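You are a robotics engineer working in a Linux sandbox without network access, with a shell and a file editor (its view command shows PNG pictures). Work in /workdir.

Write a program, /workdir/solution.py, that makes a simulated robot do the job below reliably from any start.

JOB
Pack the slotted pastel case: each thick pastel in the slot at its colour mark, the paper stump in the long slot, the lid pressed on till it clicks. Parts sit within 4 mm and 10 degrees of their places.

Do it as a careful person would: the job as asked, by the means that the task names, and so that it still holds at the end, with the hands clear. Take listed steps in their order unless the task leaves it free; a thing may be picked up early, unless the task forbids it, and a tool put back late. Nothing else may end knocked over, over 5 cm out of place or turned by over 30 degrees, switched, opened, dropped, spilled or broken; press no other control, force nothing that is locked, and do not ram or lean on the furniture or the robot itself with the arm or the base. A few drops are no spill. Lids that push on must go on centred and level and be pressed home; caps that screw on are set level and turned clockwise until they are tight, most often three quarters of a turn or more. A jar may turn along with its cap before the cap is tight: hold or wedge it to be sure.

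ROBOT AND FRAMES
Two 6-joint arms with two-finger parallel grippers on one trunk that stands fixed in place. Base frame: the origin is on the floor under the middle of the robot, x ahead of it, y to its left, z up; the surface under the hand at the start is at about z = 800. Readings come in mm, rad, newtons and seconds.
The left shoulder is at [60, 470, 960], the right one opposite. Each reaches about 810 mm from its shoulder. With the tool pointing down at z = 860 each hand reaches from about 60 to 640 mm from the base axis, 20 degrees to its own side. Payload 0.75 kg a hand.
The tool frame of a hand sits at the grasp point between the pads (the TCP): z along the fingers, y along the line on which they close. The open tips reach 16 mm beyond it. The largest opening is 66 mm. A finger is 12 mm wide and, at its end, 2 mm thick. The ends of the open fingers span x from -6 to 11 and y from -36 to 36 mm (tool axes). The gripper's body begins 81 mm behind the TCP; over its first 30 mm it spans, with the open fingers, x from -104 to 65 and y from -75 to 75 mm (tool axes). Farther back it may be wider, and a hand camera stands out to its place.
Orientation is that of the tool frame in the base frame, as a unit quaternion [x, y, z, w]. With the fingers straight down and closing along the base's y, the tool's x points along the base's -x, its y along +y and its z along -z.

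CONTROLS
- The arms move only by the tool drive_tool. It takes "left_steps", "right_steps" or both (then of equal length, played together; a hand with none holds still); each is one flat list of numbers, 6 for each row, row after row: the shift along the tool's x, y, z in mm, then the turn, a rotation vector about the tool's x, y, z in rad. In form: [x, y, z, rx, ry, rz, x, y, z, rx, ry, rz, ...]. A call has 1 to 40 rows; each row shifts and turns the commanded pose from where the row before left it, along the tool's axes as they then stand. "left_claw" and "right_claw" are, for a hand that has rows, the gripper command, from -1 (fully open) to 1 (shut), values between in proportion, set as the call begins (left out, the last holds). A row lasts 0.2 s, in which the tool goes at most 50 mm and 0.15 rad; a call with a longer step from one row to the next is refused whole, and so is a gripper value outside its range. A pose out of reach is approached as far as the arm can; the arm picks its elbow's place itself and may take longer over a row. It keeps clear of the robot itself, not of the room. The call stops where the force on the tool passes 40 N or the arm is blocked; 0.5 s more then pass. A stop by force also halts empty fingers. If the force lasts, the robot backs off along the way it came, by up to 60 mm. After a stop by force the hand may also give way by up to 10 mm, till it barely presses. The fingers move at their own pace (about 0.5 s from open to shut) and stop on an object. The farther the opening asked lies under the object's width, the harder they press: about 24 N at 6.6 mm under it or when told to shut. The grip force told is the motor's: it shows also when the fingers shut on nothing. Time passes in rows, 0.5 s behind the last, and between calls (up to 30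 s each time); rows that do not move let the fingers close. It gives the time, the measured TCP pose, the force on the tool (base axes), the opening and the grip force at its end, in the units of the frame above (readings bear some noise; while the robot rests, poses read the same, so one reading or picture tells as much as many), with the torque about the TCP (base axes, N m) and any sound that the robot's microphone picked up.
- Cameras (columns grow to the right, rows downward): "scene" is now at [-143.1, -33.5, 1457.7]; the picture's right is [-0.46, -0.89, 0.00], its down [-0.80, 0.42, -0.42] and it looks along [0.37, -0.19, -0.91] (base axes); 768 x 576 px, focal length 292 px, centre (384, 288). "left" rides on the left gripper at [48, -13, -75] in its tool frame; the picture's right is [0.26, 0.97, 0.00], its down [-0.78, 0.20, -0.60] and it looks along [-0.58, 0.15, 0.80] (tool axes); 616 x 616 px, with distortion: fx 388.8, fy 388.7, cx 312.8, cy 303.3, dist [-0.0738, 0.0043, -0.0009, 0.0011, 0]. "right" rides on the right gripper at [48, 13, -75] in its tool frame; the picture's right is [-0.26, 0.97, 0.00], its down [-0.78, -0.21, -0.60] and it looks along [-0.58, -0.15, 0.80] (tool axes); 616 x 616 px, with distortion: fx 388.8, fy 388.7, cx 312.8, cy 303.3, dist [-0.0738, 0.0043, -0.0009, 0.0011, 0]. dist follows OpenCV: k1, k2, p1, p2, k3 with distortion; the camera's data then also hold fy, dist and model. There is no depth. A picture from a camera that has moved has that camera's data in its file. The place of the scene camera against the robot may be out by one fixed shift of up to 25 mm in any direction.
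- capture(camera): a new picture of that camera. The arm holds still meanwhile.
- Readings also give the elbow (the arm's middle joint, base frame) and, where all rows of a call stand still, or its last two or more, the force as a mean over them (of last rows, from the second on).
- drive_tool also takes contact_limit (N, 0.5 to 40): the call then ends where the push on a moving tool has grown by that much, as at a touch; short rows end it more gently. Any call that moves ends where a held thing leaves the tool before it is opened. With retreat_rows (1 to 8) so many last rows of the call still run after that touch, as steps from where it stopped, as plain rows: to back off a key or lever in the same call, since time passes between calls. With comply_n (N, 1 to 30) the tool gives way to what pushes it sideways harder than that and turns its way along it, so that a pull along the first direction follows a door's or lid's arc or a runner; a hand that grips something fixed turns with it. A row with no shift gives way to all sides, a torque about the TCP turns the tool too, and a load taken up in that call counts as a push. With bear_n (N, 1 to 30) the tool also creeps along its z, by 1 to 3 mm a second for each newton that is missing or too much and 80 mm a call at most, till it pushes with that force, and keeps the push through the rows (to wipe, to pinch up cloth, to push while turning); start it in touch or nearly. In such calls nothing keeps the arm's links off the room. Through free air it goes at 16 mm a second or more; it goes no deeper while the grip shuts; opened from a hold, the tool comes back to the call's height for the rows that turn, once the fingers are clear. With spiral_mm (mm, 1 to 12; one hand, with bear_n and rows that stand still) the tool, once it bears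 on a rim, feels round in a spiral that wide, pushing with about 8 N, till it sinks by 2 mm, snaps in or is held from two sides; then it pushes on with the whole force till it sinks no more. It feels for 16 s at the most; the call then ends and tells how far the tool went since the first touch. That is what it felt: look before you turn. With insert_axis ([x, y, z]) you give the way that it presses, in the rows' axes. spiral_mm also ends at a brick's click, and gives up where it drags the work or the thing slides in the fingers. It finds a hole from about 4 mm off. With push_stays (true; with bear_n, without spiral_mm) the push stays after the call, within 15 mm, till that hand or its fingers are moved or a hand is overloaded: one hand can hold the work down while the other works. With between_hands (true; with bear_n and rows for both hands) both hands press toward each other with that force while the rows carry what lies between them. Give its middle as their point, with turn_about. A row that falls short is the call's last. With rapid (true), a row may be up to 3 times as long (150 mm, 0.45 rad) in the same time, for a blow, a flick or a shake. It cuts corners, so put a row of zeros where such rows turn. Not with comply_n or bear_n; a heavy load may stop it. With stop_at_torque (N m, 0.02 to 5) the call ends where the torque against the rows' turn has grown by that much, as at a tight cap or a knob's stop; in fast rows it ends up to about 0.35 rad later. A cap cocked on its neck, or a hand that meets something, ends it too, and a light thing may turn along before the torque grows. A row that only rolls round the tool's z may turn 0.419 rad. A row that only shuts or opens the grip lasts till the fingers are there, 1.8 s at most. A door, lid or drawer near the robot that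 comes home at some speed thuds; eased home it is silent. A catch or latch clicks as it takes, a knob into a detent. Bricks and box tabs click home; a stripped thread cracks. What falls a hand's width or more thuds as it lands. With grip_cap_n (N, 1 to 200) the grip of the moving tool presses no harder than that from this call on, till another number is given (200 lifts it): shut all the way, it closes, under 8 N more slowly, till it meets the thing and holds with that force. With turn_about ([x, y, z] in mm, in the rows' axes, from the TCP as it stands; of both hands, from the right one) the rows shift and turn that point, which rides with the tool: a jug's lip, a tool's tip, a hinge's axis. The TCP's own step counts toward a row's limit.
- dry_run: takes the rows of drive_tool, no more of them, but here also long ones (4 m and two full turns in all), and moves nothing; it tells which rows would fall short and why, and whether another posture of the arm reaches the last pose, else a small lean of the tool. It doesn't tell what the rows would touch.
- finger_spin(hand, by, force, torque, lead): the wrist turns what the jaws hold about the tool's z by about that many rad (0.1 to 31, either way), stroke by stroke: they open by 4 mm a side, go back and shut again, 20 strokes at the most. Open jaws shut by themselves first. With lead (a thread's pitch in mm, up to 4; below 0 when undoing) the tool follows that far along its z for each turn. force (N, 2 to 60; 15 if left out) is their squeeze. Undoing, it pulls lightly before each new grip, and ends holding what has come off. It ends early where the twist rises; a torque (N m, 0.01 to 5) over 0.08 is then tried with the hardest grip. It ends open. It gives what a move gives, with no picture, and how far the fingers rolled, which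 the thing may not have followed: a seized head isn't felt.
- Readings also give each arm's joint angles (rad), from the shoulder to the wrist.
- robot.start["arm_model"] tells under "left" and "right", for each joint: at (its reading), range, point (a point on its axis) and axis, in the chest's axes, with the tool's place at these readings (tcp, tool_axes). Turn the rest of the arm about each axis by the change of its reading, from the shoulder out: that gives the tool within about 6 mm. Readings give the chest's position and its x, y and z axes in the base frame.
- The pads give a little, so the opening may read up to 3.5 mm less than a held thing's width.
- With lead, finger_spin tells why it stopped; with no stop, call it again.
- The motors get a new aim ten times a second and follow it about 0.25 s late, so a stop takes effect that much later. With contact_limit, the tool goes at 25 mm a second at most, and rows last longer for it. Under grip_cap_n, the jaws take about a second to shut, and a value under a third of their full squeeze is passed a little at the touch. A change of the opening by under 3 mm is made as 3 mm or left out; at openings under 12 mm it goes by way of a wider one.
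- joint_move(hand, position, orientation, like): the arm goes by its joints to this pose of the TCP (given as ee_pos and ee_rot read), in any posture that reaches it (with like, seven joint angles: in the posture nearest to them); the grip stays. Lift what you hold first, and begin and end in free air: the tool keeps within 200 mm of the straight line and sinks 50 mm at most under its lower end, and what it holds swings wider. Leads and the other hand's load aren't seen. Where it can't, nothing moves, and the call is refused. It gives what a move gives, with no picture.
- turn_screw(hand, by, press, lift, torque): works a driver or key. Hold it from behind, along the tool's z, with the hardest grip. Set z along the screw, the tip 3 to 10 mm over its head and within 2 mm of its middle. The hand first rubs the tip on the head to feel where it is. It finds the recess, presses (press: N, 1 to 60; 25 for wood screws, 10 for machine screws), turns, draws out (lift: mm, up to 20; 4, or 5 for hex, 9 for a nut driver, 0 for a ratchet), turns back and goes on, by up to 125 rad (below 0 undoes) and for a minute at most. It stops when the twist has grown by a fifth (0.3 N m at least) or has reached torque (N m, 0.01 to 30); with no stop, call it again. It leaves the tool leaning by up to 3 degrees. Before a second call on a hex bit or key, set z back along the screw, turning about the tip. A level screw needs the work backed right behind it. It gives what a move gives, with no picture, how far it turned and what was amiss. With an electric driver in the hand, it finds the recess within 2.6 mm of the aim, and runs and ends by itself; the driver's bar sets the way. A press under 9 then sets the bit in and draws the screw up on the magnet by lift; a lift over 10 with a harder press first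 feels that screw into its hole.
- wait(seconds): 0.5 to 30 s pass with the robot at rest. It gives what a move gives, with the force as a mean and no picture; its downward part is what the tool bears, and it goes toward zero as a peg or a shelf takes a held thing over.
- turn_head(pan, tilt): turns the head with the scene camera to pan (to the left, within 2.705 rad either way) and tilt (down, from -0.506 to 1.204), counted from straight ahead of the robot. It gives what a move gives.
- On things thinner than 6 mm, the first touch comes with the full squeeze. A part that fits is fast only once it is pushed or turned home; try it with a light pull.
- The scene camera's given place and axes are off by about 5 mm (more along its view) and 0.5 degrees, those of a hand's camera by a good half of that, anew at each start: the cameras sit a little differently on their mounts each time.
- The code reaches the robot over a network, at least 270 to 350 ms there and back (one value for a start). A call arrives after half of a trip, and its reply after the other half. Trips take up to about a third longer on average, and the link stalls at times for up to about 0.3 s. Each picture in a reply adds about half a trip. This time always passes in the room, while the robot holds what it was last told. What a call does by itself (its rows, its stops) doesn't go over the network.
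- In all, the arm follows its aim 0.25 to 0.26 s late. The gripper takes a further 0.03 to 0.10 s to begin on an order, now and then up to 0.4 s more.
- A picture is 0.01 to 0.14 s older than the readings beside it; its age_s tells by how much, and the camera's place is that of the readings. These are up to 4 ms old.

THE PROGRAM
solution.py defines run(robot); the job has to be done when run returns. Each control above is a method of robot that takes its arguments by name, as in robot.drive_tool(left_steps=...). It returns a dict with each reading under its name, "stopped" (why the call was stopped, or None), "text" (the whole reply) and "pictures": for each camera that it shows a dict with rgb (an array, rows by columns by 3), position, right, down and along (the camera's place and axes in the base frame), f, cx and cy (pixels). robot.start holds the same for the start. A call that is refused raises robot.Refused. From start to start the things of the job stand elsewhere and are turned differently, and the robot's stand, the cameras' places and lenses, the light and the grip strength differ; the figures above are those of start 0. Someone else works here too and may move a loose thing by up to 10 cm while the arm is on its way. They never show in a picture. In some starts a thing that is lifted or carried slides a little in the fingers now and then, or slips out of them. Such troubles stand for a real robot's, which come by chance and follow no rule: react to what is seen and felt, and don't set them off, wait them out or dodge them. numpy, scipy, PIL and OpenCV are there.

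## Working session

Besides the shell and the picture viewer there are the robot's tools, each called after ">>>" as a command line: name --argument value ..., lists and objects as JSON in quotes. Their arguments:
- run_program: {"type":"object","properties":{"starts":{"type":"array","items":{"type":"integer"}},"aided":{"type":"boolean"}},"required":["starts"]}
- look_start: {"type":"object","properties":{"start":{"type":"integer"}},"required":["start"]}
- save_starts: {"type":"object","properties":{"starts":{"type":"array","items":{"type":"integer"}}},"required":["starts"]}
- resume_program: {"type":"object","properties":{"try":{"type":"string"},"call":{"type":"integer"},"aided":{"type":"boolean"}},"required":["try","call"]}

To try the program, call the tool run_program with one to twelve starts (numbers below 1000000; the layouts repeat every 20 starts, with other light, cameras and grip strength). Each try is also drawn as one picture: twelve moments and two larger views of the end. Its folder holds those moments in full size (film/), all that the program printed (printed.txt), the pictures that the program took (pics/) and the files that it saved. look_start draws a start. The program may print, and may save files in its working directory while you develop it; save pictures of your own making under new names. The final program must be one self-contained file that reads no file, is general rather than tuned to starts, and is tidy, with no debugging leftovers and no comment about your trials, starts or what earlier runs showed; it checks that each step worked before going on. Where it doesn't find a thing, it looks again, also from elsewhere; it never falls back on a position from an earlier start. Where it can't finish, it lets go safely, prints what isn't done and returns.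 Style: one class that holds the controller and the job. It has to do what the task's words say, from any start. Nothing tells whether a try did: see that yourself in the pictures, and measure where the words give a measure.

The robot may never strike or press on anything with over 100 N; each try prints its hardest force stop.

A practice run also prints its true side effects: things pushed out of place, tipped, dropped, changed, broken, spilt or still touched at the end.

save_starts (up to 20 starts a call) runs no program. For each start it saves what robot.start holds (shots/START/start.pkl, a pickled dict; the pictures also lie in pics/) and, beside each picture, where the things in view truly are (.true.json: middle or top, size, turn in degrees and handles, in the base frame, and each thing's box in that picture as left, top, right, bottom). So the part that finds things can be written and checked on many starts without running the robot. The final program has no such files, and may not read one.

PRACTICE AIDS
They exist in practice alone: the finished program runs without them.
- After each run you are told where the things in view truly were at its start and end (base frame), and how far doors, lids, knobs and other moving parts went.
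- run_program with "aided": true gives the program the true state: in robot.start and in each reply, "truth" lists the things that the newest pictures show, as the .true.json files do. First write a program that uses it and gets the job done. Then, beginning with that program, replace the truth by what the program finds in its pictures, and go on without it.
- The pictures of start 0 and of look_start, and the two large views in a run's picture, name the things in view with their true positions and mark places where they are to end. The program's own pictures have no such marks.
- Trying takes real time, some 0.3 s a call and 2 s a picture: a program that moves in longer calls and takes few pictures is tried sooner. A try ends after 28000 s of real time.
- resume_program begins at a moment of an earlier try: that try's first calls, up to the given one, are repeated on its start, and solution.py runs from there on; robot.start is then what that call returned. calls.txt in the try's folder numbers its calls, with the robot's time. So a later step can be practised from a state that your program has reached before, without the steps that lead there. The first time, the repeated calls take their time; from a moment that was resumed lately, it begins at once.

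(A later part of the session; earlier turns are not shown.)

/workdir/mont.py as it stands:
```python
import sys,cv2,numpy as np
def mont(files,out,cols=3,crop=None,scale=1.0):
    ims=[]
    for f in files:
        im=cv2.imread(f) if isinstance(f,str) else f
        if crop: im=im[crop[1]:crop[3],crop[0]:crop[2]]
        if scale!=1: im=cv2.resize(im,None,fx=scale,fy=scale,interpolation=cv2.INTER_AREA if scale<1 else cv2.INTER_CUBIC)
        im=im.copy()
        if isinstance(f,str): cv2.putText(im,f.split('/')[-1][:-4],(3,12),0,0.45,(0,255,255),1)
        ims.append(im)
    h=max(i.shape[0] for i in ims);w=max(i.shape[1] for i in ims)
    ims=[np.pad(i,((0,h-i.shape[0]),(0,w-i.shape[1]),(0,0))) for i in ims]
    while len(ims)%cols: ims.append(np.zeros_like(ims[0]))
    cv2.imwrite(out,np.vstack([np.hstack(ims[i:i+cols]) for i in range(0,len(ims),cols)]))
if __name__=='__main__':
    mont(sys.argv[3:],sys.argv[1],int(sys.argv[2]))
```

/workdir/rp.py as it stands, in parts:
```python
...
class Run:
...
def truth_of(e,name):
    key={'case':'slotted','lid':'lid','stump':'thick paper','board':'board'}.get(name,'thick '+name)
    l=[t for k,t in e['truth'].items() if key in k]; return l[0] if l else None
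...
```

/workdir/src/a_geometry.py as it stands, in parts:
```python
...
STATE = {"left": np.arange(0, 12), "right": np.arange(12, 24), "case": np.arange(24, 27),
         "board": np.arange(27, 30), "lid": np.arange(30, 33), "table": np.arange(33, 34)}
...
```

```bash
cd /workdir && cat > t61.py <<'E'
from rp import *
import sys
r=Run(sys.argv[1]); a,b=map(int,sys.argv[2:4])
for e in r.log:
    if a<=e['n']<=b:
        t=truth_of(e,'case'); h=e['hand']; rod=e['tag'] and len(e['tag'])>1 and truth_of(e,e['tag'][1])
        print(e['n'],h[0],e['tag'] and e['tag'][0],e['fits'],'case',e['state'][24:27]*[1,1,57.3],t['centre'][:2],t['yaw'],'tab %.1f'%e['state'][33],'off',e['state'][STATE[h]][:6]*57.3,'tool',e['tool'][:3,3],rod and rod['centre'])
E
python3 t61.py 013_start141 8 41 | cut -c1-210 | grep -v survey
```

```text
9 r locate [] case [ 432.4 -137.6  -83.5] [431.0, -140.0] -84.0 tab 794.0 off [-1.2  0.  -0.5  2.5  1.4  0.6] tool [ 405.2 -533.3 1001.5] False
11 l None [] case [ 432.  -137.4  -83.4] [431.0, -140.0] -84.0 tab 793.8 off [0. 0. 0. 0. 0. 0.] tool [397.  162.  906.7] None
13 l locate [] case [ 432.  -137.4  -83.4] [431.0, -140.0] -84.0 tab 793.8 off [0. 0. 0. 0. 0. 0.] tool [381.5 161.9 988.2] False
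14 l None ['board'] case [ 432.  -137.4  -83.4] [431.0, -140.0] -84.0 tab 793.9 off [-0.4  0.5  0.1  1.8 -0.5  1. ] tool [355.7 142.8 915.1] None
15 l None ['board'] case [ 432.  -137.4  -83.4] [431.0, -140.0] -84.0 tab 793.9 off [-0.4  0.6 -0.   1.8 -0.5  0.7] tool [417.3 201.7 917.8] None
16 l None ['case'] case [ 433.8 -141.6  -83.3] [431.0, -140.0] -84.0 tab 793.9 off [-0.9  0.6 -0.   1.7 -0.5  0.3] tool [397.7 -61.5 913. ] None
17 l None ['case'] case [ 434.  -141.8  -83.3] [431.0, -140.0] -84.0 tab 793.8 off [-0.9  0.7 -0.1  1.7 -0.4  0.3] tool [408.  -78.5 874.9] None
18 l confirm ['board'] case [ 434.  -141.8  -83.3] [431.0, -140.0] -84.0 tab 793.7 off [-0.9  0.7 -0.1  1.7 -0.4  0.3] tool [391.7 163.9 956.8] False
25 l examine ['board', 'case'] case [ 433.1 -140.2  -83.3] [431.0, -140.0] -84.0 tab 794.6 off [-0.9  0.2  0.4  1.6 -0.5  0.4] tool [417.2  44.5 881.6] False
26 l examine ['board', 'case'] case [ 433.  -140.1  -83.4] [431.0, -140.0] -84.0 tab 794.6 off [-0.9  0.2  0.4  1.7 -0.5  0.4] tool [439.5  61.5 881.6] False
27 l examine ['board', 'case'] case [ 432.9 -139.9  -83.3] [431.0, -140.0] -84.0 tab 794.8 off [-0.8  0.2  0.4  1.6 -0.4  0.4] tool [429.7  90.4 872.2] False
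28 l aim ['board'] case [ 432.9 -139.9  -83.3] [431.0, -140.0] -84.0 tab 794.9 off [-0.8  0.2  0.4  1.6 -0.4  0.4] tool [459.7 169.2 860.3] [443.0, 173.0, 814.0]
29 l aim [] case [ 432.9 -139.9  -83.3] [431.0, -140.0] -84.0 tab 794.9 off [-0.8  0.2  0.4  1.6 -0.4  0.4] tool [458.4 170.7 846. ] [443.0, 173.0, 814.0]
30 l grip [] case [ 432.9 -139.9  -83.3] [431.0, -140.0] -84.0 tab 794.9 off [-0.8  0.2  0.4  1.6 -0.4  0.4] tool [456.6 171.6 855.4] [440.0, 174.0, 844.0]
31 l grip ['case'] case [ 432.9 -139.9  -83.4] [431.0, -140.0] -84.0 tab 795.0 off [-0.8  0.3  0.3  1.6 -0.4  0.4] tool [436.8  12.7 879.8] [418.0, 0.0, 879.0]
32 r pass ['board', 'case'] case [ 435.  -138.5  -83.2] [431.0, -140.0] -84.0 tab 794.8 off [-1.6 -0.2 -0.1  2.5  1.4  0.2] tool [407.3 -46.7 906.9] [417.0, 0.0, 878.0]
33 r pass ['board', 'case'] case [ 435.  -138.5  -83.2] [431.0, -140.0] -84.0 tab 794.8 off [-1.6 -0.2 -0.1  2.5  1.4  0.2] tool [411.1 -25.7 892.9] [417.0, 0.0, 877.0]
34 r grip [] case [ 435.  -138.5  -83.2] [431.0, -140.0] -84.0 tab 794.8 off [-1.6 -0.2 -0.1  2.5  1.4  0.2] tool [451.  -26.8 856.3] [456.0, -23.0, 851.0]
35 r confirm ['case'] case [ 430.7 -145.9  -83.7] [431.0, -140.0] -84.0 tab 794.6 off [-1.5 -0.3  0.   2.5  1.3  0.2] tool [ 412.1 -123.5  971.1] False
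36 r grip ['case'] case [ 435.1 -145.7  -83.8] [431.0, -140.0] -84.0 tab 794.5 off [-1.5 -0.2 -0.1  2.5  1.3  0.2] tool [448.5 -32.9 856.2] [454.0, -29.0, 852.0]
37 r grip ['case'] case [ 435.1 -145.7  -83.8] [431.0, -140.0] -84.0 tab 794.5 off [-1.5 -0.2 -0.1  2.5  1.3  0.2] tool [454.3 -33.6 842.2] [460.0, -30.0, 838.0]
38 r seat ['case'] case [ 429.2 -148.2  -82.4] [425.0, -143.0] -82.0 tab 794.5 off [-1.5 -0.1 -0.1  2.5  1.3  0.2] tool [444.8 -36.  873.1] [409.0, 18.0, 808.0]
39 r check_slot ['board', 'case'] case [ 427.7 -145.6  -82.2] [425.0, -143.0] -82.0 tab 794.0 off [-1.4 -0.1 -0.1  2.6  1.1  0.1] tool [453.1 -68.8 888.8] False
40 r check_slot ['board', 'case'] case [ 427.2 -145.3  -82.2] [425.0, -143.0] -82.0 tab 793.9 off [-1.4 -0.1 -0.1  2.6  1.   0. ] tool [449.7 -46.6 898. ] False
41 r check_slot ['board', 'case'] case [ 427.7 -144.6  -82.2] [425.0, -143.0] -82.0 tab 793.7 off [-1.3  0.  -0.2  2.7  0.9 -0.1] tool [425.9 -26.4 893.5] False
```

```bash
cd /workdir && ls && wc -l src/* && cat build.sh ed.py && cat src/a_geometry.py
```

```text
ba.py
base_probe.py
build.sh
ed.py
fit2.py
fit3.py
fitcase.py
g.py
gen.py
kd.pkl
kfit.py
kfit2.py
kin.py
mont.py
pics
q.py
rp.py
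runs
shots
solution.py
src
start0
t1.py
t10.py
t11.py
t12.py
t13.py
t14.py
t15.py
t16.py
t17.py
t18.py
t19.py
t2.py
t20.py
t21.py
t22.py
t23.py
t24.py
t25.py
t26.py
t27.py
t28.py
t29.py
t3.py
t30.py
t31.py
t32.py
t33.py
t4.py
t40.py
t41.py
t42.py
t43.py
t44.py
t45.py
t46.py
t47.py
t48.py
t5.py
t50.py
t51.py
t52.py
t53.py
t54.py
t55.py
t56.py
t57.py
t58.py
t59.py
t6.py
t60.py
t61.py
t7.py
t8.py
t9.py
t_plan.py
t_sum.py
t_sum2.py
zoom.py
   494 src/a_geometry.py
   237 src/b_rods.py
   376 src/c_control.py
   168 src/c_stock.py
   305 src/d_rods.py
   208 src/e_job.py
    72 src/y_dev.py
    38 src/z_aided.py
    34 src/z_exp.py
    21 src/z_fric.py
    32 src/z_lid.py
     1 src/z_none.py
     5 src/z_run.py
    20 src/z_test.py
  2011 total
cat src/a_*.py src/b_*.py src/c_*.py src/d_*.py src/e_*.py src/y_dev.py ${1:-src/z_test.py} > solution.py 2>/dev/null; python3 -c "import solution"
def sub(f,a,b):
    f='src/'+f; s=open(f).read(); assert s.count(a)==1,(f,a,s.count(a)); open(f,'w').write(s.replace(a,b))
def between(f,a,b,new):
    f='src/'+f; s=open(f).read(); i=s.index(a); j=s.index(b,i) if b else len(s); open(f,'w').write(s[:i]+new+s[j:])
"""Pack the slotted pastel case: twelve pastels, the paper stump, then the lid.

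The arms' readings are off by degrees, so each hand calibrates itself: edge models of the case,
the board, the lid and the fingers are fitted to its pictures, and a Kalman filter keeps the joint
offsets, the camera mounts and the places of these things.  Pastels and the stump ("rods") are found
by their outlines and told apart by their colours.  Lengths are in mm, angles in rad.
"""
from itertools import product
from types import SimpleNamespace

import cv2
import numpy as np
from scipy.optimize import linear_sum_assignment
from scipy.spatial.transform import Rotation

HANDS = ("left", "right")
SIDE = {"left": 1, "right": -1}
OTHER = {"left": "right", "right": "left"}
X, Y, Z = np.eye(3)

# The robot.
JOINTS = [0, 1, 3, 4, 5, 6]
FRICTION = np.array([1.9, 10.7, 6.3, 2.2, 3.5, 2.0]) / 1000   # a little under each joint's dead band
FINGERS_DOWN = np.diag([-1.0, 1.0, -1.0])
FULL_OPENING = 66.0
TIP = np.array([3.1, 0.0, 17.0])       # middle between the finger ends, in the tool frame
TIP_HALF_WIDTH, TIP_THICKNESS = 4.9, 1.5
WIDENING, THICKENING = 0.21, 0.425     # growth of a finger per mm back from its end
BODY = np.array(list(product((-104, 65), (-75, 75), (-81, -111))), float)
MAX_STRETCH = 592.0                    # shoulder to wrist

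# The things, each in its own frame: x along its long side, z up from the table.
TABLE_Z = 800.0
CASE_HALF, LIP_HALF, CASE_INNER = (137.0, 75.5), (130.9, 69.2), (128.3, 66.5)
FOOT_Z, SHOULDER_Z, LIP_Z, FOAM_Z, LABEL_Z = 3.5, 15.6, 21.0, 16.0, 16.6
LABEL_X, LABEL_HALF = (-123.8, 88.0), 14.1
MARK_HALF, MARK_Y = 14.55, (5.8, 13.3)
SLOT_X, SLOT_Y, LONG_SLOT_X, SEAT_Z = 36.0 * np.arange(-3, 3), 40.3, 108.0, 17.0
BOARD_HALF, BOARD_Z, RIB_Z, GROOVE_Z = (140.0, 75.0), 6.0, 10.0, 14.0
GROOVE_X = np.array([-119.5, -78.0, -39.0, 0.0, 39.0, 78.0, 117.0])
LID_Z, LID_SEAT_Z, HANDLE_HALF, HANDLE_Z = 20.0, 17.0, (34.6, 7.45), 43.0
PASTEL_HALF, STUMP_HALF, RADIUS, ROUNDING = 22.6, 64.0, 8.1, 2.5
STUMP_BODY, STUMP_APEX = 38.0, 66.0
PASTEL_PLAY, STUMP_PLAY = 3.1, 2.3     # either way along their slots

# Where a thing has to be for the arm that works on it: middle and half sizes.
REACH = {"board": ((430, 210), (200, 280)), "case": ((430, -100), (200, 280)), "lid": ((430, -420), (200, 240))}

# The colour marks as printed on the case's label, row by row from its pale end.
MARKS = {1: ("white", "grey", "teal", "blue", "purple", "black"),
         -1: ("cream", "yellow", "pink", "orange", "red", "brown")}
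STUMP = "stump"
NAMES = MARKS[1] + MARKS[-1] + (STUMP,)

# Places where a rod can lie along y: the thing, and the rod's middle in its frame.
SLOTS = {name: ("case", (x, row * SLOT_Y, SEAT_Z)) for row in MARKS for name, x in zip(MARKS[row], SLOT_X)}
SLOTS[STUMP] = ("case", (LONG_SLOT_X, 0.0, SEAT_Z))
GROOVES = [("board", (x, y, GROOVE_Z)) for x in GROOVE_X for y in (-37.0, 37.0, 0.0)]

# Colours as lightness and two hues (see `tones`), each against the board's.
TONES = {"white": (0.19, -0.04, -0.19), "grey": (-0.15, -0.03, -0.17), "teal": (-0.55, -1.38, -0.06),
         "blue": (-0.64, -0.6, -1.14), "purple": (-0.69, 0.66, -1.17), "black": (-1.15, 0.05, -0.09),
         "cream": (0.09, 0.01, 0.05), "yellow": (-0.25, 0.09, 1.3), "pink": (-0.09, 0.5, -0.21),
         "orange": (-0.52, 0.85, 0.91), "red": (-0.86, 1.7, 0.1), "brown": (-1.03, 0.68, 0.37),
         STUMP: (-0.15, 0.03, -0.11)}
FOAM_TONE = (-0.45, 0.03, -0.07)
SURE = 0.42                            # an outline so like a rod's needs no second look
BOARD_SAMPLES = np.array(list(product(np.arange(-134, 135, 4), np.arange(-70, 71, 4), [BOARD_Z])))
FOAM_SAMPLES = np.array([(rib + x, row * y, FOAM_Z) for rib, x, row, y
                         in product(SLOT_X + 18, (-3, 0, 3), MARKS, np.arange(22, 59, 4))])

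# Handling the rods.
GRIP_FORCE, GRIP_DEPTH = 14.0, 5.0     # the open fingers pass a rod's axis by this much at most
PASS_X, PASS_HEIGHT, PASS_ROLL, PASS_OFFSET, PASS_DEPTH = 420.0, 62.0, 0.96, 11.5, 7.0
STUMP_GRIP = -23.0                     # held so far off its middle, the stump shows the camera its near point
HOVER, CARRY_HEIGHT = 35.0, 60.0
PICK_CLEARANCE, DROP_CLEARANCE = 1.5, 2.2   # under the finger ends
SINK = 2.5                             # half shut, the fingers go this much deeper
ATTEMPTS = 10
LID_HAND, LID_GRIP_Z, LID_LIFT = "right", 32.0, 22.0

# Where each unknown stands in the filter's state.
STATE = {"left": np.arange(0, 12), "right": np.arange(12, 24), "case": np.arange(24, 27),
         "board": np.arange(27, 30), "lid": np.arange(30, 33), "table": np.arange(33, 34)}
ARM_SPREAD = [0.015, 0.02, 0.015, 0.03, 0.03, 0.08, 3.0, 3.0, 5.0, 0.003, 0.003, 0.003]
ARM_DRIFT = [0.0003] * 6 + [0.0] * 6
PLAY = [0.35] * 3 + [0.002] * 3        # what the offsets leave unexplained in one picture


class Setback(Exception):
    """A step has not worked; the robot has to look round again."""


# ---------------------------------------------------------------- geometry

def turn(vector):
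    return cv2.Rodrigues(np.asarray(vector, float))[0]


def turn_vector(rotation):
    return Rotation.from_matrix(rotation).as_rotvec()


def unit(vectors):
    return vectors / np.maximum(np.linalg.norm(vectors, axis=-1, keepdims=True), 1e-9)


def pose(rotation, position):
    result = np.eye(4)
    result[:3, :3], result[:3, 3] = rotation, position
    return result


def invert(frame):
    return pose(frame[:3, :3].T, -frame[:3, :3].T @ frame[:3, 3])


def apply(frame, points):
    return np.asarray(points, float) @ frame[:3, :3].T + frame[:3, 3]


def shifted(frame, shift):
    return pose(frame[:3, :3], frame[:3, 3] + shift)


def twist(six):
    return pose(turn(six[3:]), six[:3])


def untwist(frame):
    return np.r_[frame[:3, 3], turn_vector(frame[:3, :3])]


def pose_error(goal, actual):
    """Shift and turn, in base axes, that lead from one pose to another."""
    return np.r_[goal[:3, 3] - actual[:3, 3], turn_vector(goal[:3, :3] @ actual[:3, :3].T)]


def advanced(frame, change):
    return pose(turn(change[3:]) @ frame[:3, :3], frame[:3, 3] + change[:3])


def heading(axis):
    return np.arctan2(axis[1], axis[0])


def frame_along(axis):
    """Axes with x along the given one and y level."""
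    across = unit(np.cross(Z, axis))
    return np.c_[axis, across, np.cross(axis, across)]


def grip_axes(axis, pitch=0.0, roll=0.0):
    """Tool axes that close across an axis; the fingers lean along it by pitch, round it by roll."""
    return frame_along(axis) @ turn(roll * X) @ turn(-pitch * Y) @ FINGERS_DOWN


def make_grip(offset, pitch, depth=GRIP_DEPTH):
    """A rod's middle and axis in the tool frame when it is held off its middle by leaning fingers."""
    axis, down = np.array([[-np.cos(pitch), 0, np.sin(pitch)], [np.sin(pitch), 0, np.cos(pitch)]])
    return SimpleNamespace(centre=TIP - depth * down - offset * axis, axis=axis)


def tool_for(grip, centre, axis, roll=0.0):
    """The tool pose that has a gripped rod lie with this middle and axis."""
    axes = frame_along(axis) @ turn(roll * X) @ frame_along(grip.axis @ FINGERS_DOWN).T @ FINGERS_DOWN
    return pose(axes, centre - axes @ grip.centre)


def facing_left(frame):
    """A thing's frame, turned half round if need be so that its x points to the robot's left."""
    return frame if frame[1, 0] > 0 else frame @ pose(turn(np.pi * Z), 0)


def tool_on_lid(grip, lid):
    """The tool pose that has the lid, gripped by its handle, lie in this frame."""
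    return tool_for(grip, apply(lid, LID_GRIP_Z * Z), lid[:3, 0], np.arcsin(lid[2, 1]))


def backed(tool, distance):
    return shifted(tool, -distance * tool[:3, 2])


def claw(opening):
    return float(np.clip(1 - 2 * opening / FULL_OPENING, -1, 1))


# ---------------------------------------------------------------- pictures

def camera_pose(picture):
    axes = np.array([picture["right"], picture["down"], picture["along"]], float).T
    return pose(Rotation.from_matrix(axes).as_matrix(), picture["position"])


def project(picture, points):
    """Pixels of points given in the camera's frame."""
    depth = np.maximum(points[..., 2], 1.0)
    x, y = points[..., 0] / depth, points[..., 1] / depth
    k1, k2, p1, p2, _ = picture.get("dist", [0] * 5)
    r2 = np.minimum(x * x + y * y, 2.5)
    gain = 1 + k1 * r2 + k2 * r2 * r2
    column = picture["f"] * (x * gain + 2 * p1 * x * y + p2 * (r2 + 2 * x * x)) + picture["cx"]
    row = picture.get("fy", picture["f"]) * (y * gain + p1 * (r2 + 2 * y * y) + 2 * p2 * x * y)
    return np.stack([column, row + picture["cy"]], -1)


def sample(image, pixels):
    """Bilinear values of an image at an array of pixels with two leading dimensions."""
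    return cv2.remap(image, np.clip(pixels, -9, 9999).astype(np.float32), None, cv2.INTER_LINEAR)


def tones(rgb):
    """Lightness and two hues on a log scale, on which shadows change little but the lightness."""
    red, green, blue = np.moveaxis(np.log(np.asarray(rgb, np.float32) + 12), -1, 0)
    return np.stack([(red + green + blue) / 3, 1.5 * (red - green), 1.5 * (green - blue)], -1)


def make_view(picture, camera, hand=None):
    """A picture with what the fits need: smoothed colours, edge channels, a map of unhidden pixels."""
    rgb = cv2.GaussianBlur(picture["rgb"].astype(np.float32), (0, 0), 0.7)
    channels = np.dstack([rgb[..., 0] - 0.7 * rgb[..., 2], rgb.mean(2), rgb.min(2), 50 * np.log(rgb.mean(2) + 15)])
    clear = np.pad(np.ones(np.subtract(rgb.shape[:2], 6), np.float32), 3)
    return SimpleNamespace(picture=picture, camera=camera, hand=hand, rgb=rgb, channels=channels, clear=clear,
                           tones=tones(rgb), palette=None)


def hide(view, points, margin=5):
    """Mark as hidden what lies behind the hull of points given in the camera's frame."""
    hull = cv2.convexHull(project(view.picture, points).astype(np.int32))
    cv2.fillConvexPoly(view.clear, hull, 0)
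    cv2.polylines(view.clear, [hull], True, 0, 2 * margin)


def finger_points(side, opening, backs):
    """Corners of a finger's cross-sections at some distances from its end, in the tool frame."""
    return TIP + np.array([[end * (TIP_HALF_WIDTH + WIDENING * back),
                            side * (opening / 2 + outer * (TIP_THICKNESS + THICKENING * back)), -back]
                           for back, end, outer in product(backs, (-1, 1), (0, 1))])


def carriage_points(side, opening):
    return np.array([[x, side * (opening / 2 + y), z] for x, y, z in product((-12, 25), (4, 70), (-30, -55))])


def top_view(view, frame, height, half, scale):
    """The plane at a height in a frame, seen from above (columns along x, rows along y), and what shows of it."""
    xs, ys = (np.arange(-h, h + scale / 2, scale) for h in half)
    points = apply(invert(view.camera) @ frame, np.dstack([*np.meshgrid(xs, ys), np.full((len(ys), len(xs)), height)]))
    pixels = project(view.picture, points)
    blur = 0.4 * scale * view.picture["f"] / abs(view.camera[2, 3] - frame[2, 3])
    rgb = cv2.GaussianBlur(view.rgb, (0, 0), blur) if blur > 0.9 else view.rgb
    return sample(rgb, pixels), ((sample(view.clear, pixels) > 0.99) & (points[..., 2] > 1)).astype(np.float32)


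# ---------------------------------------------------------------- edge models

WOOD, BRIGHT, WHITE, DIM = range(4)


def edge_model(segments):
    """Points along segments (start, end, direction from light to dark, channel, spacing)."""
    parts = []
    for start, end, darker, channel, spacing in segments:
        start, run = np.asarray(start, float), np.subtract(end, start)
        count = max(1, round(np.linalg.norm(run) / spacing))
        points = start + np.outer((np.arange(count) + 0.5) / count, run)
        parts.append(np.c_[points, np.tile(np.r_[unit(run), darker, channel], (count, 1))])
    table = np.vstack(parts)
    return SimpleNamespace(points=table[:, :3], along=table[:, 3:6], darker=table[:, 6:9], channel=table[:, 9].astype(int))


def box_outline(eye, half, foot, top, channel, spacing=5.0, inward=False):
    """A box's outline from an eye: the foot of the sides that face it, the top of the others."""
    segments = []
    for (axis, run), side in product(((0, 1), (1, 0)), (-1, 1)):
        outward = side * np.eye(3)[axis]
        middle = outward * half[axis] + Z * (foot if side * eye[axis] > half[axis] else top)
        reach = np.eye(3)[run] * (half[run] - 3)
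        segments.append((middle - reach, middle + reach, -outward if inward else outward, channel, spacing))
    return segments


def case_edges(eye):
    def spread(segment):
        return (segment[0] - eye) @ segment[2] / (eye[2] - segment[0][2])

    segments = [max(pair, key=spread) for pair in zip(box_outline(eye, CASE_HALF, FOOT_Z, SHOULDER_Z, WOOD),
                                                      box_outline(eye, LIP_HALF, LIP_Z, LIP_Z, WOOD))]
    label = LABEL_Z * Z
    for x, side in product(SLOT_X[:5] + 18, (-1, 1)):
        rib = label + [x, side * LABEL_HALF, 0]
        segments.append((rib - 4 * X, rib + 4 * X, side * Y, BRIGHT, 2))
    for x, side, half in ((LABEL_X[0], -1, 11), (LABEL_X[1], 1, 3)):
        segments.append((label + [x, -half, 0], label + [x, half, 0], side * X, BRIGHT, 2))
    for column, row in ((2, 1), (3, 1), (4, 1), (5, 1), (3, -1), (4, -1), (5, -1)):
        mark = label + SLOT_X[column] * X
        segments.append((mark + [-12, row * MARK_Y[0], 0], mark + [12, row * MARK_Y[0], 0], row * Y, WHITE, 4))
        for side in (-1, 1) if column < 5 else (-1,):
            end = mark + side * MARK_HALF * X
            segments.append((end + 7 * row * Y, end + 12 * row * Y, -side * X, WHITE, 1.25))
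    return edge_model(segments)


def board_edges(eye):
    return edge_model(box_outline(eye, BOARD_HALF, 0, BOARD_Z, DIM))


def lid_edges(eye):
    return edge_model(box_outline(eye, CASE_HALF, 0, LID_Z - 1, WOOD)
                      + box_outline(eye, HANDLE_HALF, LID_Z, HANDLE_Z, BRIGHT, 3, inward=True))


def held_lid_edges(eye):
    """From so near, the handle shows both its foot and its rounded top."""
    segments = box_outline(eye, CASE_HALF, 0, LID_Z - 1, WOOD)
    for foot in (LID_Z, HANDLE_Z - 1.5):
        handle = box_outline(eye, HANDLE_HALF, foot, HANDLE_Z - 0.6, BRIGHT, 1.0, inward=True)
        segments += handle[:2] + [(*side[:-1], 4.0) for side in handle[2:]]
    return edge_model(segments)


def finger_edges(_):
    segments = []
    for side in (-1, 1):
        end = TIP + side * FULL_OPENING / 2 * Y
        segments.append((end - 4 * X, end + 4 * X, -Z, BRIGHT, 1.3))
        far, near = end - TIP_HALF_WIDTH * X, end + [TIP_HALF_WIDTH, side * TIP_THICKNESS, 0]
        for corner, run, darker in ((far, np.array([-WIDENING, 0, -1]), X),
                                    (near, np.array([WIDENING, side * THICKENING, -1]), -X - side * Y)):
            segments.append((corner + 2 * run, corner + 30 * run, darker, BRIGHT, 2))
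    return edge_model(segments)


EDGES = {"case": case_edges, "board": board_edges, "lid": lid_edges}


def find_edges(view, camera, model, reach, clear):
    """Look across each model point for its edge: which points show, their pixels, normals and offsets."""
    local = invert(camera)
    points = apply(local, model.points)
    pixels = project(view.picture, points)
    shown = np.flatnonzero((points[:, 2] > 10) & (sample(clear, pixels[None])[0] > 0.99))
    if not len(shown):
        return shown, pixels[:0], pixels[:0], np.zeros(0), np.zeros(0, bool)
    points, pixels = points[shown], pixels[shown]
    along, darker = (project(view.picture, points + 0.1 * direction[shown] @ local[:3, :3].T) - pixels
                     for direction in (model.along, model.darker))
    along = unit(along)
    normal = along[:, ::-1] * [-1, 1]
    normal *= np.where((darker * normal).sum(1) < 0, -1, 1)[:, None]
    steps = np.arange(-reach - 1, reach + 1.1, 0.5)
    line = pixels[:, None] + steps[:, None] * normal[:, None]
    profile = sum(sample(view.channels, line + side * along[:, None]) for side in (-1, 0, 1)) / 3
    rows = np.arange(len(shown))
    profile = profile[rows, :, model.channel[shown]]
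    fall = (profile[:, :-2] - profile[:, 2:]) * np.exp(-0.25 * (steps[1:-1] / reach) ** 2)
    fall *= sample(clear, line)[:, 1:-1] > 0.99
    peak = np.clip(fall.argmax(1), 1, fall.shape[1] - 2)
    before, best, after = (fall[rows, peak + k] for k in (-1, 0, 1))
    offset = steps[1:-1][peak] + 0.25 * np.clip((before - after) / np.minimum(before - 2 * best + after, -1e-6), -2, 2)
    return shown, pixels, normal, offset, best > 4


def fit_edges(view, edges_of, camera_of, prior, spread, reaches, start=None, clear=None, near=180.0):
    """Fit the unknowns that place the camera in a model's frame, from their prior and its covariance.

    Nearer than `near`, the model's own faults outweigh the picture's grain.
    """
    value, weight = np.array(prior if start is None else start, float), np.linalg.inv(spread)
    probes = np.diag(np.minimum(0.1 * np.sqrt(np.diag(spread)), 1e-3))
    for reach in reaches:
        camera = camera_of(value)
        model = edges_of(camera[:3, 3])
        shown, pixels, normal, offset, found = find_edges(view, camera, model, reach, view.clear if clear is None else clear)
        slopes = np.stack([((project(view.picture, apply(invert(camera_of(value + probe)), model.points[shown])) - pixels)
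                            * normal).sum(1) / probe.sum() for probe in probes], 1)
        step = np.zeros(len(value))
        slack = np.maximum(1, near / apply(invert(camera), model.points[shown])[:, 2])
        for scale in np.array([0.5, 0.3, 0.2, 0.15, 0.15]) * reach:
            trust = found / (slack ** 2 + ((offset - slopes @ step) / max(scale, 0.5)) ** 2) / max(1.0, reach / 4) ** 2
            information = weight + slopes.T @ (slopes * trust[:, None])
            step = np.linalg.solve(information, slopes.T @ (offset * trust) + weight @ (prior - value))
        value = value + step
    agree = found & (abs(offset - slopes @ step) < 1.3 * slack)
    outline, groups = np.isin(model.channel[shown], (WOOD, DIM)), [model.darker[shown] @ way > 0.7 for way in (X, -X, Y, -Y)]
    groups = [group & outline for group in groups] + [group & (model.channel[shown] == WHITE) for group in groups]
    sides = np.array([group.sum() >= 7 for group in groups])
    return SimpleNamespace(value=value, spread=np.linalg.inv(information), camera=camera_of(value),
                           shown=len(shown), count=int(agree.sum()),
                           share=min((agree[group].mean() for group, seen in zip(groups, sides) if seen), default=0.0),
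                           corner=sides[:2].any() and sides[2:4].any(), sides=sides[:4].sum(),
                           surprise=float((value - prior) @ weight @ (value - prior)))


def fit_held_lid(view, camera, lid):
    """The lid's frame in the tool's: about where it was, unless its edges clearly show that it has slid."""
    def moved(value):
        return lid @ pose(np.eye(3), LID_GRIP_Z * Z) @ twist(value) @ pose(np.eye(3), -LID_GRIP_Z * Z)

    def fit(doubt, reaches, start=None):
        return fit_edges(view, held_lid_edges, lambda value: invert(moved(value)) @ camera, np.zeros(6),
                         np.diag(np.square(doubt)), reaches, start)

    fits = [fit((1, 0.4, 0.7, 0.004, 0.008, 0.004), (8, 5, 3))]
    fits += [fit((6, 0.6, 3, 0.01, 0.05, 0.01), (20, 12, 8, 5, 3), (slide, 0, 0, 0, tilt, 0))
             for slide, tilt in product((0, -5, 5, -10, 10), (0, -0.06, 0.06))]
    best = max(fits, key=lambda fit: fit.count - 0.3 * fit.surprise + 11 * (fit is fits[0]))
    return moved(best.value) if best.count > 0.55 * best.shown else None


def label_runs_right(view, camera):
    """Whether the case, seen by a camera placed in its frame, has its pale marks at the end where they belong."""
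    pale = np.array(list(product(SLOT_X[:3], (-9.5, 9.5), [LABEL_Z])))[:, None] + np.outer((-8, 0, 8), X)
    pixels = project(view.picture, apply(invert(camera), np.stack([pale, pale * [-1, 1, 1]]).reshape(2, -1, 3)))
    shown, (first, last) = (sample(view.clear, pixels) > 0.99).all(0), sample(view.tones, pixels)[..., 0]
    return shown.sum() >= 4 and np.median((first - last)[shown]) > 0.1


def plan_of(name, scale):
    """A rough picture of a thing on the dark table, from above, and the area that counts."""
    xs = np.arange(-180, 180 + scale / 2, scale)
    x, y = np.meshgrid(xs, xs)

    def inside(half, middle=(0, 0)):
        return (abs(x - middle[0]) < half[0]) & (abs(y - middle[1]) < half[1])

    plan = np.zeros((*x.shape, 3), np.float32) + np.float32([45, 38, 30])
    plan[inside(CASE_HALF)] = (225, 215, 180) if name == "board" else (215, 155, 85)
    if name == "board":
        for groove, row in product(GROOVE_X[1:], (-37, 37)):
            plan[inside((9, PASTEL_HALF), (groove, row))] = (150, 130, 105)
    if name == "lid":
        plan[inside(HANDLE_HALF)] = (105, 65, 45)
    if name == "case":
        plan[inside(CASE_INNER)] = (100, 95, 78)
        plan[inside((np.ptp(LABEL_X) / 2, LABEL_HALF), (np.mean(LABEL_X), 0))] = (240, 232, 210)
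        plan[inside((54, LABEL_HALF), (36, 0)) & (abs(y) > MARK_Y[0])] = (140, 105, 110)
    return plan_channels(plan, name), inside(np.add(CASE_HALF, 14)).astype(np.float32)


def plan_channels(rgb, name):
    """What plans are matched by: light and warmth, for the pale board mostly its contrast with the table."""
    light, warmth = rgb.mean(2) / 255, (rgb[..., 0] - rgb[..., 2]) / 255
    if name == "board":
        light, warmth = 0.5 * np.log(2 * light + 0.2), 0.1 * warmth / (light + 0.1)
    return cv2.GaussianBlur(np.dstack([light, warmth]), (0, 0), 0.7)


def match_plan(view, name, middle, half, count=3, scale=4.0):
    """Best places (score, x, y, yaw) of a thing in a view, by correlation with its plan."""
    image, seen = top_view(view, pose(np.eye(3), middle), 12.0, np.add(half, 180), scale)
    image = plan_channels(image, name) * seen[..., None]
    plan, area = plan_of(name, scale)
    planes, squares, centre = cv2.split(image), (image * image).sum(2), (len(area) - 1) / 2

    def correlate(picture, pattern):
        return cv2.matchTemplate(picture, pattern, cv2.TM_CCORR)

    places = []
    for yaw in np.radians(np.arange(-180, 180 if name == "case" else 0, 6)):
        spin = cv2.getRotationMatrix2D((centre, centre), -np.degrees(yaw), 1)
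        mask = cv2.warpAffine(area, spin, area.shape)
        pattern = cv2.warpAffine(plan, spin, area.shape)
        total = np.maximum(correlate(seen, mask), 1)
        both = correlate(image, pattern * mask[..., None])
        own, theirs = correlate(squares, mask), correlate(seen, (pattern * pattern).sum(2) * mask)
        for plane, colour in zip(planes, cv2.split(pattern)):
            a, b = correlate(plane, mask), correlate(seen, colour * mask)
            both, own, theirs = both - a * b / total, own - a * a / total, theirs - b * b / total
        score = both / np.sqrt(np.maximum(own, 0.003 * total) * np.maximum(theirs, 0.003 * total))
        score *= np.minimum(1, total / area.sum() / 0.7) ** 0.5
        for _ in range(2):
            _, peak, _, spot = cv2.minMaxLoc(score)
            places.append((peak, *(middle[:2] - half + scale * np.array(spot)), yaw))
            cv2.circle(score, spot, round(28 / scale), -1, -1)
    best = []
    for place in sorted(places, reverse=True):
        if all(np.hypot(*np.subtract(place[1:3], kept[1:3])) > 25 or np.cos(place[3] - kept[3]) < 0.95 for kept in best):
            best.append(place)
    return best[:count]


def fit_fallen_lid(view, near):
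    """The frame of the lid near a point, where it may lie flat, on the case or leaning against it."""
    fits = []
    for (_, x, y, yaw), (height, tilt) in product(match_plan(view, "lid", near, (120, 120)),
                                                  ((0, 0), (LIP_Z, 0), (12, -0.1), (12, 0.1), (18, -0.14), (18, 0.14))):
        lid = facing_left(pose(turn(yaw * Z), [x, y, near[2] - LID_Z]))
        fit = fit_edges(view, lid_edges, lambda value: invert(lid @ twist(value)) @ view.camera, [0, 0, height, 0, tilt, 0],
                        np.diag(np.square((10, 10, 8, 0.04, 0.06, 0.08))), (24, 16, 10, 6, 4, 3))
        if fit.count > max(70, 0.65 * fit.shown) and fit.sides >= 3:
            fits.append((fit.count, lid @ twist(fit.value)))
    return max(fits, key=lambda fit: fit[0], default=(0, None))[1]
```

```bash
cd /workdir && cat src/b_rods.py
```

```text
# ---------------------------------------------------------------- rods in pictures

PIECE_WEIGHTS = np.repeat([1, 1.5], [8, 4])


def rod_outline(eye, centres, axes, half):
    """Outline points and outward directions of many rods from one eye: (rod, piece, point, xyz).

    Four pieces run along each side, then two across each end.
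    """
    axis, toward = axes[:, None, None], (eye - centres)[:, None, None]
    along = (toward * axis).sum(-1, keepdims=True)
    up, near = unit(toward - along * axis), RADIUS / np.linalg.norm(toward - along * axis, axis=-1, keepdims=True)
    side, signs = np.cross(axis, up), np.float32([-1, 1])[:, None, None]
    flank = near * up + signs.repeat(4, 0) * np.sqrt(np.maximum(1 - near ** 2, 0)) * side
    body = STUMP_BODY if half == STUMP_HALF else half - ROUNDING
    sides = np.tile(np.linspace(-body, body, 16, dtype=np.float32), 2).reshape(8, 4, 1) * axis + RADIUS * flank
    signs, across = signs.repeat(2, 0), np.tile(np.linspace(-0.75, 0.75, 8, dtype=np.float32), 2).reshape(4, 4, 1)
    if half == STUMP_HALF:
        width, taper = abs(across) + 0.15, STUMP_APEX - body
        rise = np.clip((STUMP_APEX - signs * along) * near / taper, -0.9, 0.9)
        radial = rise * up + np.sign(across) * np.sqrt(1 - rise ** 2) * side
        ends = signs * (STUMP_APEX - taper * width) * axis + RADIUS * width * radial
        outward = unit(taper * radial + signs * RADIUS * axis) * np.ones_like(width)
    else:
        rim, height = np.sign(half - signs * along) * up, np.sqrt(1 - across ** 2)
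        ends = signs * body * axis + (RADIUS - ROUNDING) * (height * rim + across * side)
        outward = unit(np.cross(toward - ends, height * side - across * rim))
        outward *= np.sign((outward * signs * axis).sum(-1, keepdims=True))
        ends += ROUNDING * outward
    return (centres[:, None, None] + np.concatenate([sides, ends], 1),
            np.concatenate([np.broadcast_to(flank, sides.shape), outward], 1))


def rod_face(eye, centres, axes, half, rows, lanes):
    """Points on the side of many rods that faces an eye: (rod, row, lane, xyz)."""
    axis, toward = axes[:, None, None], (eye - centres)[:, None, None]
    up = unit(toward - (toward * axis).sum(-1, keepdims=True) * axis)
    along = min(0.72 * half, 0.85 * STUMP_BODY) * np.linspace(-1, 1, rows, dtype=np.float32)[:, None, None]
    across = np.float32(lanes)[:, None]
    return centres[:, None, None] + along * axis + RADIUS * (np.sqrt(1 - across ** 2) * up + across * np.cross(axis, up))


def look_up(view, points):
    """The tones at an array of points in the camera's frame, and which of them are not behind the fingers."""
    pixels = project(view.picture, points).reshape(len(points), -1, 2)
    return sample(view.tones, pixels).reshape(points.shape), sample(view.free, pixels).reshape(points.shape[:-1]) > 0.99


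def roughness(view, centres, axes, half):
    """How uneven the faces of many rods, given in the camera's frame, look."""
    face, rows = look_up(view, rod_face(0, centres, axes, half, 10 if half == PASTEL_HALF else 22, (-0.45, 0, 0.45)))
    rows = rows.all(2)[:, 2:] & rows.all(2)[:, :-2]
    changes = (np.linalg.norm(np.diff(face[:, 1:].mean(2), axis=1), axis=-1) + abs(np.diff(face[..., 0], 2, axis=1)).mean(2)
               + 0.2 * abs(np.diff(face[:, 2:, :, 0], 2, axis=2))[..., 0])
    return ((changes * rows).sum(1) + 0.1) / (rows.sum(1) + 0.5)


def outline_evidence(view, camera, centres, axes, half, gap):
    """How well each outline piece of many rods stands out round a smooth inside (0 to 1), and whether it shows.

    On a held rod the fingers cast their shadows, so there the inside only has to match the view's palette.
    """
    local = invert(camera)
    centres, axes = np.float32(apply(local, centres)), np.float32(axes @ local[:3, :3].T)
    points, outward = rod_outline(0, centres, axes, half)
    edge, shown = look_up(view, np.stack([points + gap * outward, points - gap * outward], 2))
    contrast = np.minimum(np.linalg.norm((edge[:, :, 0] - edge[:, :, 1]).mean(2), axis=-1), 0.6)
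    unrest = 0.5 * np.linalg.norm(np.diff(edge[:, :, 1], 2, axis=2), axis=-1).mean(2)
    if view.palette is None:
        unrest += 2.5 * roughness(view, centres, axes, half)[:, None]
    else:
        inside, outside = (np.linalg.norm((look_up(view, points + step * outward)[0].mean(2)[:, :, None] - view.palette)
                                          * [0.5, 1, 1], axis=-1).min(2) for step in (-gap - 0.7, gap + 0.7))
        contrast, unrest = np.minimum(contrast, 0.1 + 3 * outside), unrest + 0.05 + 2 * inside
    return contrast / (contrast + 0.02 + unrest), shown.all((2, 3))


def outline_marks(sights, centres, axes, half, gap):
    """The evidence for the two sides and the two ends of many rods, and in how many views they show."""
    total, count = np.zeros((2, len(axes), 12))
    for view, camera in sights:
        inside = np.flatnonzero(sample(view.near_free, project(view.picture, apply(invert(camera), centres))[None])[0])
        if len(inside):
            evidence, shown = outline_evidence(view, camera, centres[inside], axes[inside], half, gap)
            total[inside] += evidence * shown
            count[inside] += shown
    total, count = (np.add.reduceat(values, [0, 4, 8, 10], 1) / [4, 4, 2, 2] for values in (total, count))
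    return (total + 0.06) / (count + 0.4), count


def likeness(marks, half):
    """How much like a rod an outline is.  A pastel shows mostly by its sides, the stump by its cones."""
    marks = np.concatenate([np.sort(marks[..., :2]), marks[..., 2:]], -1)
    weights = (0.3, 0.3, 0.2, 0.2) if half == PASTEL_HALF else (0.08, 0.32, 0.3, 0.3)
    return np.exp(np.log(marks + 0.1) @ weights) - 0.1


def fit_rod(sights, half, centre, axis, doubt, count=400):
    """The rod near a guess whose outline shows best in some views, each given with its camera's pose.

    The doubt is that along, across and above the guess, and that of its yaw and its tilt.
    """
    frame, noise = frame_along(axis), np.random.default_rng(0)
    mean, spread = np.zeros(5), np.eye(5)

    def rods(steps):
        steps = np.atleast_2d(steps) * doubt
        return centre + steps[:, :3] @ frame.T, unit(np.c_[np.ones(len(steps)), steps[:, 3:]]) @ frame.T

    for gap in (2.0, 1.7, 1.4, 1.1, 0.9, 0.8, 0.7):
        steps = noise.multivariate_normal(mean, spread, count)
        score = -0.08 * (steps ** 2).sum(1)
        for view, camera in sights:
            evidence, shown = outline_evidence(view, camera, *rods(steps), half, gap)
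            usual = (evidence * shown).sum(0) / np.maximum(shown.sum(0), 1)
            score += np.where(shown, evidence, usual) @ (PIECE_WEIGHTS * (shown.mean(0) > 0.7))
        best = steps[np.argsort(-score)[:count // 12]]
        mean, spread = best.mean(0), 1.3 * np.cov(best.T) + 0.1 * spread
    centres, axes = rods(mean)
    marks, seen = outline_marks(sights, centres, axes, half, 1.0)
    return SimpleNamespace(centre=centres[0], axis=axes[0], half=half, marks=marks[0], seen=seen[0],
                           likeness=likeness(marks[0], half), name=None, tone=None, support=None, examined=False, packed=False, stray=0.0, misses=0)


def fit_held_rod(view, camera, half, centre, axis):
    """The rod in the fingers: about where it was, unless its outline clearly shows that it has slid."""
    face = rod_face(camera[:3, 3], centre[None], axis[None], 0.75 * half, 8, (-0.7, -0.35, 0, 0.35, 0.7))
    view.free = view.near_free = np.ones_like(view.free)
    view.palette = look_up(view, apply(invert(camera), face))[0].reshape(-1, 3)
    fits = [fit_rod([(view, camera)], half, centre, axis, (1.5, 0.5, 0.8, 0.01, 0.02))]
    fits += [fit_rod([(view, camera)], half, centre + slide * axis, axis, (2.0, 0.5, 0.8, 0.01, 0.05), 250)
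             for slide in (0, -5, 5, -10, 10, -15, 15)]
    centres, axes = (np.array([getattr(fit, part) for fit in fits]) for part in ("centre", "axis"))
    evidence, shown = outline_evidence(view, camera, centres, axes, half, 0.5)
    gain = np.where(shown, evidence, 0.3) - np.where(shown[0], evidence[0], 0.6)
    gain = np.where(shown & shown[0], gain, np.minimum(gain, 0) * (shown | shown[0])) * PIECE_WEIGHTS
    slide, sides, ends = abs((centres - centre) @ axis), gain[:, :8].sum(1), gain[:, 8:].sum(1)
    gain = ends + np.where(slide > 3, np.minimum(sides, 0), sides)
    gain[1:] -= 0.55 + 0.03 * slide[1:]
    return fits[gain.argmax()]


def rod_tone(view, rod):
    """The mean tone of the shadier half of a rod's face, which no lamp burns out, and the other half's lightness."""
    face = rod_face(view.camera[:3, 3], rod.centre[None], rod.axis[None], rod.half, 12, np.linspace(-0.8, 0.8, 9))
    face, shown = look_up(view, apply(invert(view.camera), face[0]))
    face = face[shown.all(1)].reshape(-1, 3)
    if len(face) < 50:
        return None
    shady, bright = np.array_split(face[np.argsort(face[:, 0])], 2)
    return np.r_[shady.mean(0), bright[:, 0].mean()]


def scan_rods(sights, half, spots, count):
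    """The best rough guesses (middle, axis) for rods that lie at some of the spots."""
    yaws = np.arange(0, np.pi, np.radians(15 if half == PASTEL_HALF else 5))
    axes = np.c_[np.cos(yaws), np.sin(yaws), 0 * yaws]
    scores = likeness(np.array([outline_marks(sights, spots, np.tile(axis, (len(spots), 1)), half, 2.5)[0]
                                for axis in axes]), half)
    guesses = []
    for _ in range(count):
        turned, best = np.unravel_index(scores.argmax(), scores.shape)
        guesses.append((spots[best], axes[turned]))
        local = abs((spots - spots[best]) @ frame_along(axes[turned]))
        scores[np.ix_(abs(axes @ axes[turned]) > 0.8, (local[:, 0] < 0.5 * half) & (local[:, 1] < 7))] = -np.inf
    return guesses


def sights_of(views):
    return [(view, view.camera) for view in views]


def hide_rods(view, rods):
    for rod in rods:
        outline = rod_outline(view.camera[:3, 3], rod.centre[None], rod.axis[None], rod.half)[0]
        hide(view, apply(invert(view.camera), outline.reshape(-1, 3)), 3)


def rod_distance(one, other):
    """How near the axes of two rods come to each other."""
    first, second = (rod.centre + np.outer(np.linspace(-1, 1, 15) * (rod.half - RADIUS), rod.axis) for rod in (one, other))
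    return np.linalg.norm(first[:, None] - second, axis=2).min()


def half_length(name):
    return STUMP_HALF if name == STUMP else PASTEL_HALF


def colour_misfit(tone, name):
    """How far a tone lies from a rod's colour, in units of its usual scatter."""
    colour = np.array(TONES[name])
    scatter = [0.07, 0.04, 0.04] + 0.12 * abs(colour) + 0.07 * np.linalg.norm(colour) + 0.12 * (name == "black")
    return np.linalg.norm((tone[:3] - colour) / scatter)


def wrong_hue(tone, name):
    hue = np.array(TONES[name][1:])
    return np.linalg.norm(tone[1:3] - hue) > 0.45 + 0.35 * np.linalg.norm(hue)


def like_foam(tone):
    return np.linalg.norm(tone[1:3] - FOAM_TONE[1:]) < 0.3 and abs(tone[3] - FOAM_TONE[0]) < 0.29


def likeness_as(rod, name):
    """On the dark table the black pastel shows faintly all round, while a shadow has one or two strong edges."""
    return likeness(np.minimum(rod.marks, 0.36), rod.half) if name == "black" else rod.likeness


def merit(rod, name):
    """How likely it is, on a log scale, that something seen is the named rod rather than none."""
    if rod.tone is None or rod.half != half_length(name):
        return -99.0
    return ((likeness_as(rod, name) - 0.2) / 0.03 - 4 * np.log1p(colour_misfit(rod.tone, name) ** 2 / 6)
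            - min((rod.stray / 15) ** 2, 6))


def convincing(rod):
    if rod.stray > 15 or rod.misses or colour_misfit(rod.tone, rod.name) > 3.5:
        return False
    return likeness_as(rod, rod.name) > (0.275 if rod.examined and rod.name == "black" else 0.36 if rod.examined else SURE)


def name_rods(seen, names, settled):
    """Choose among things seen, apart from the settled rods, the ones that fit the names best."""
    kept = []
    for rod in sorted(seen, key=lambda rod: -max(merit(rod, name) + 3 * (name == STUMP) for name in NAMES)):
        if all(rod_distance(rod, other) > 12 for other in kept + settled):
            kept.append(rod)
    merits = np.reshape([max(merit(rod, name), 0) / (1 + rod.misses) for rod in kept for name in names], (len(kept), len(names)))
    chosen = [pair for pair in zip(*linear_sum_assignment(merits, maximize=True)) if merits[pair] > 0]
    for row, column in chosen:
        kept[row].name = names[column]
    return [kept[row] for row, _ in chosen]
```

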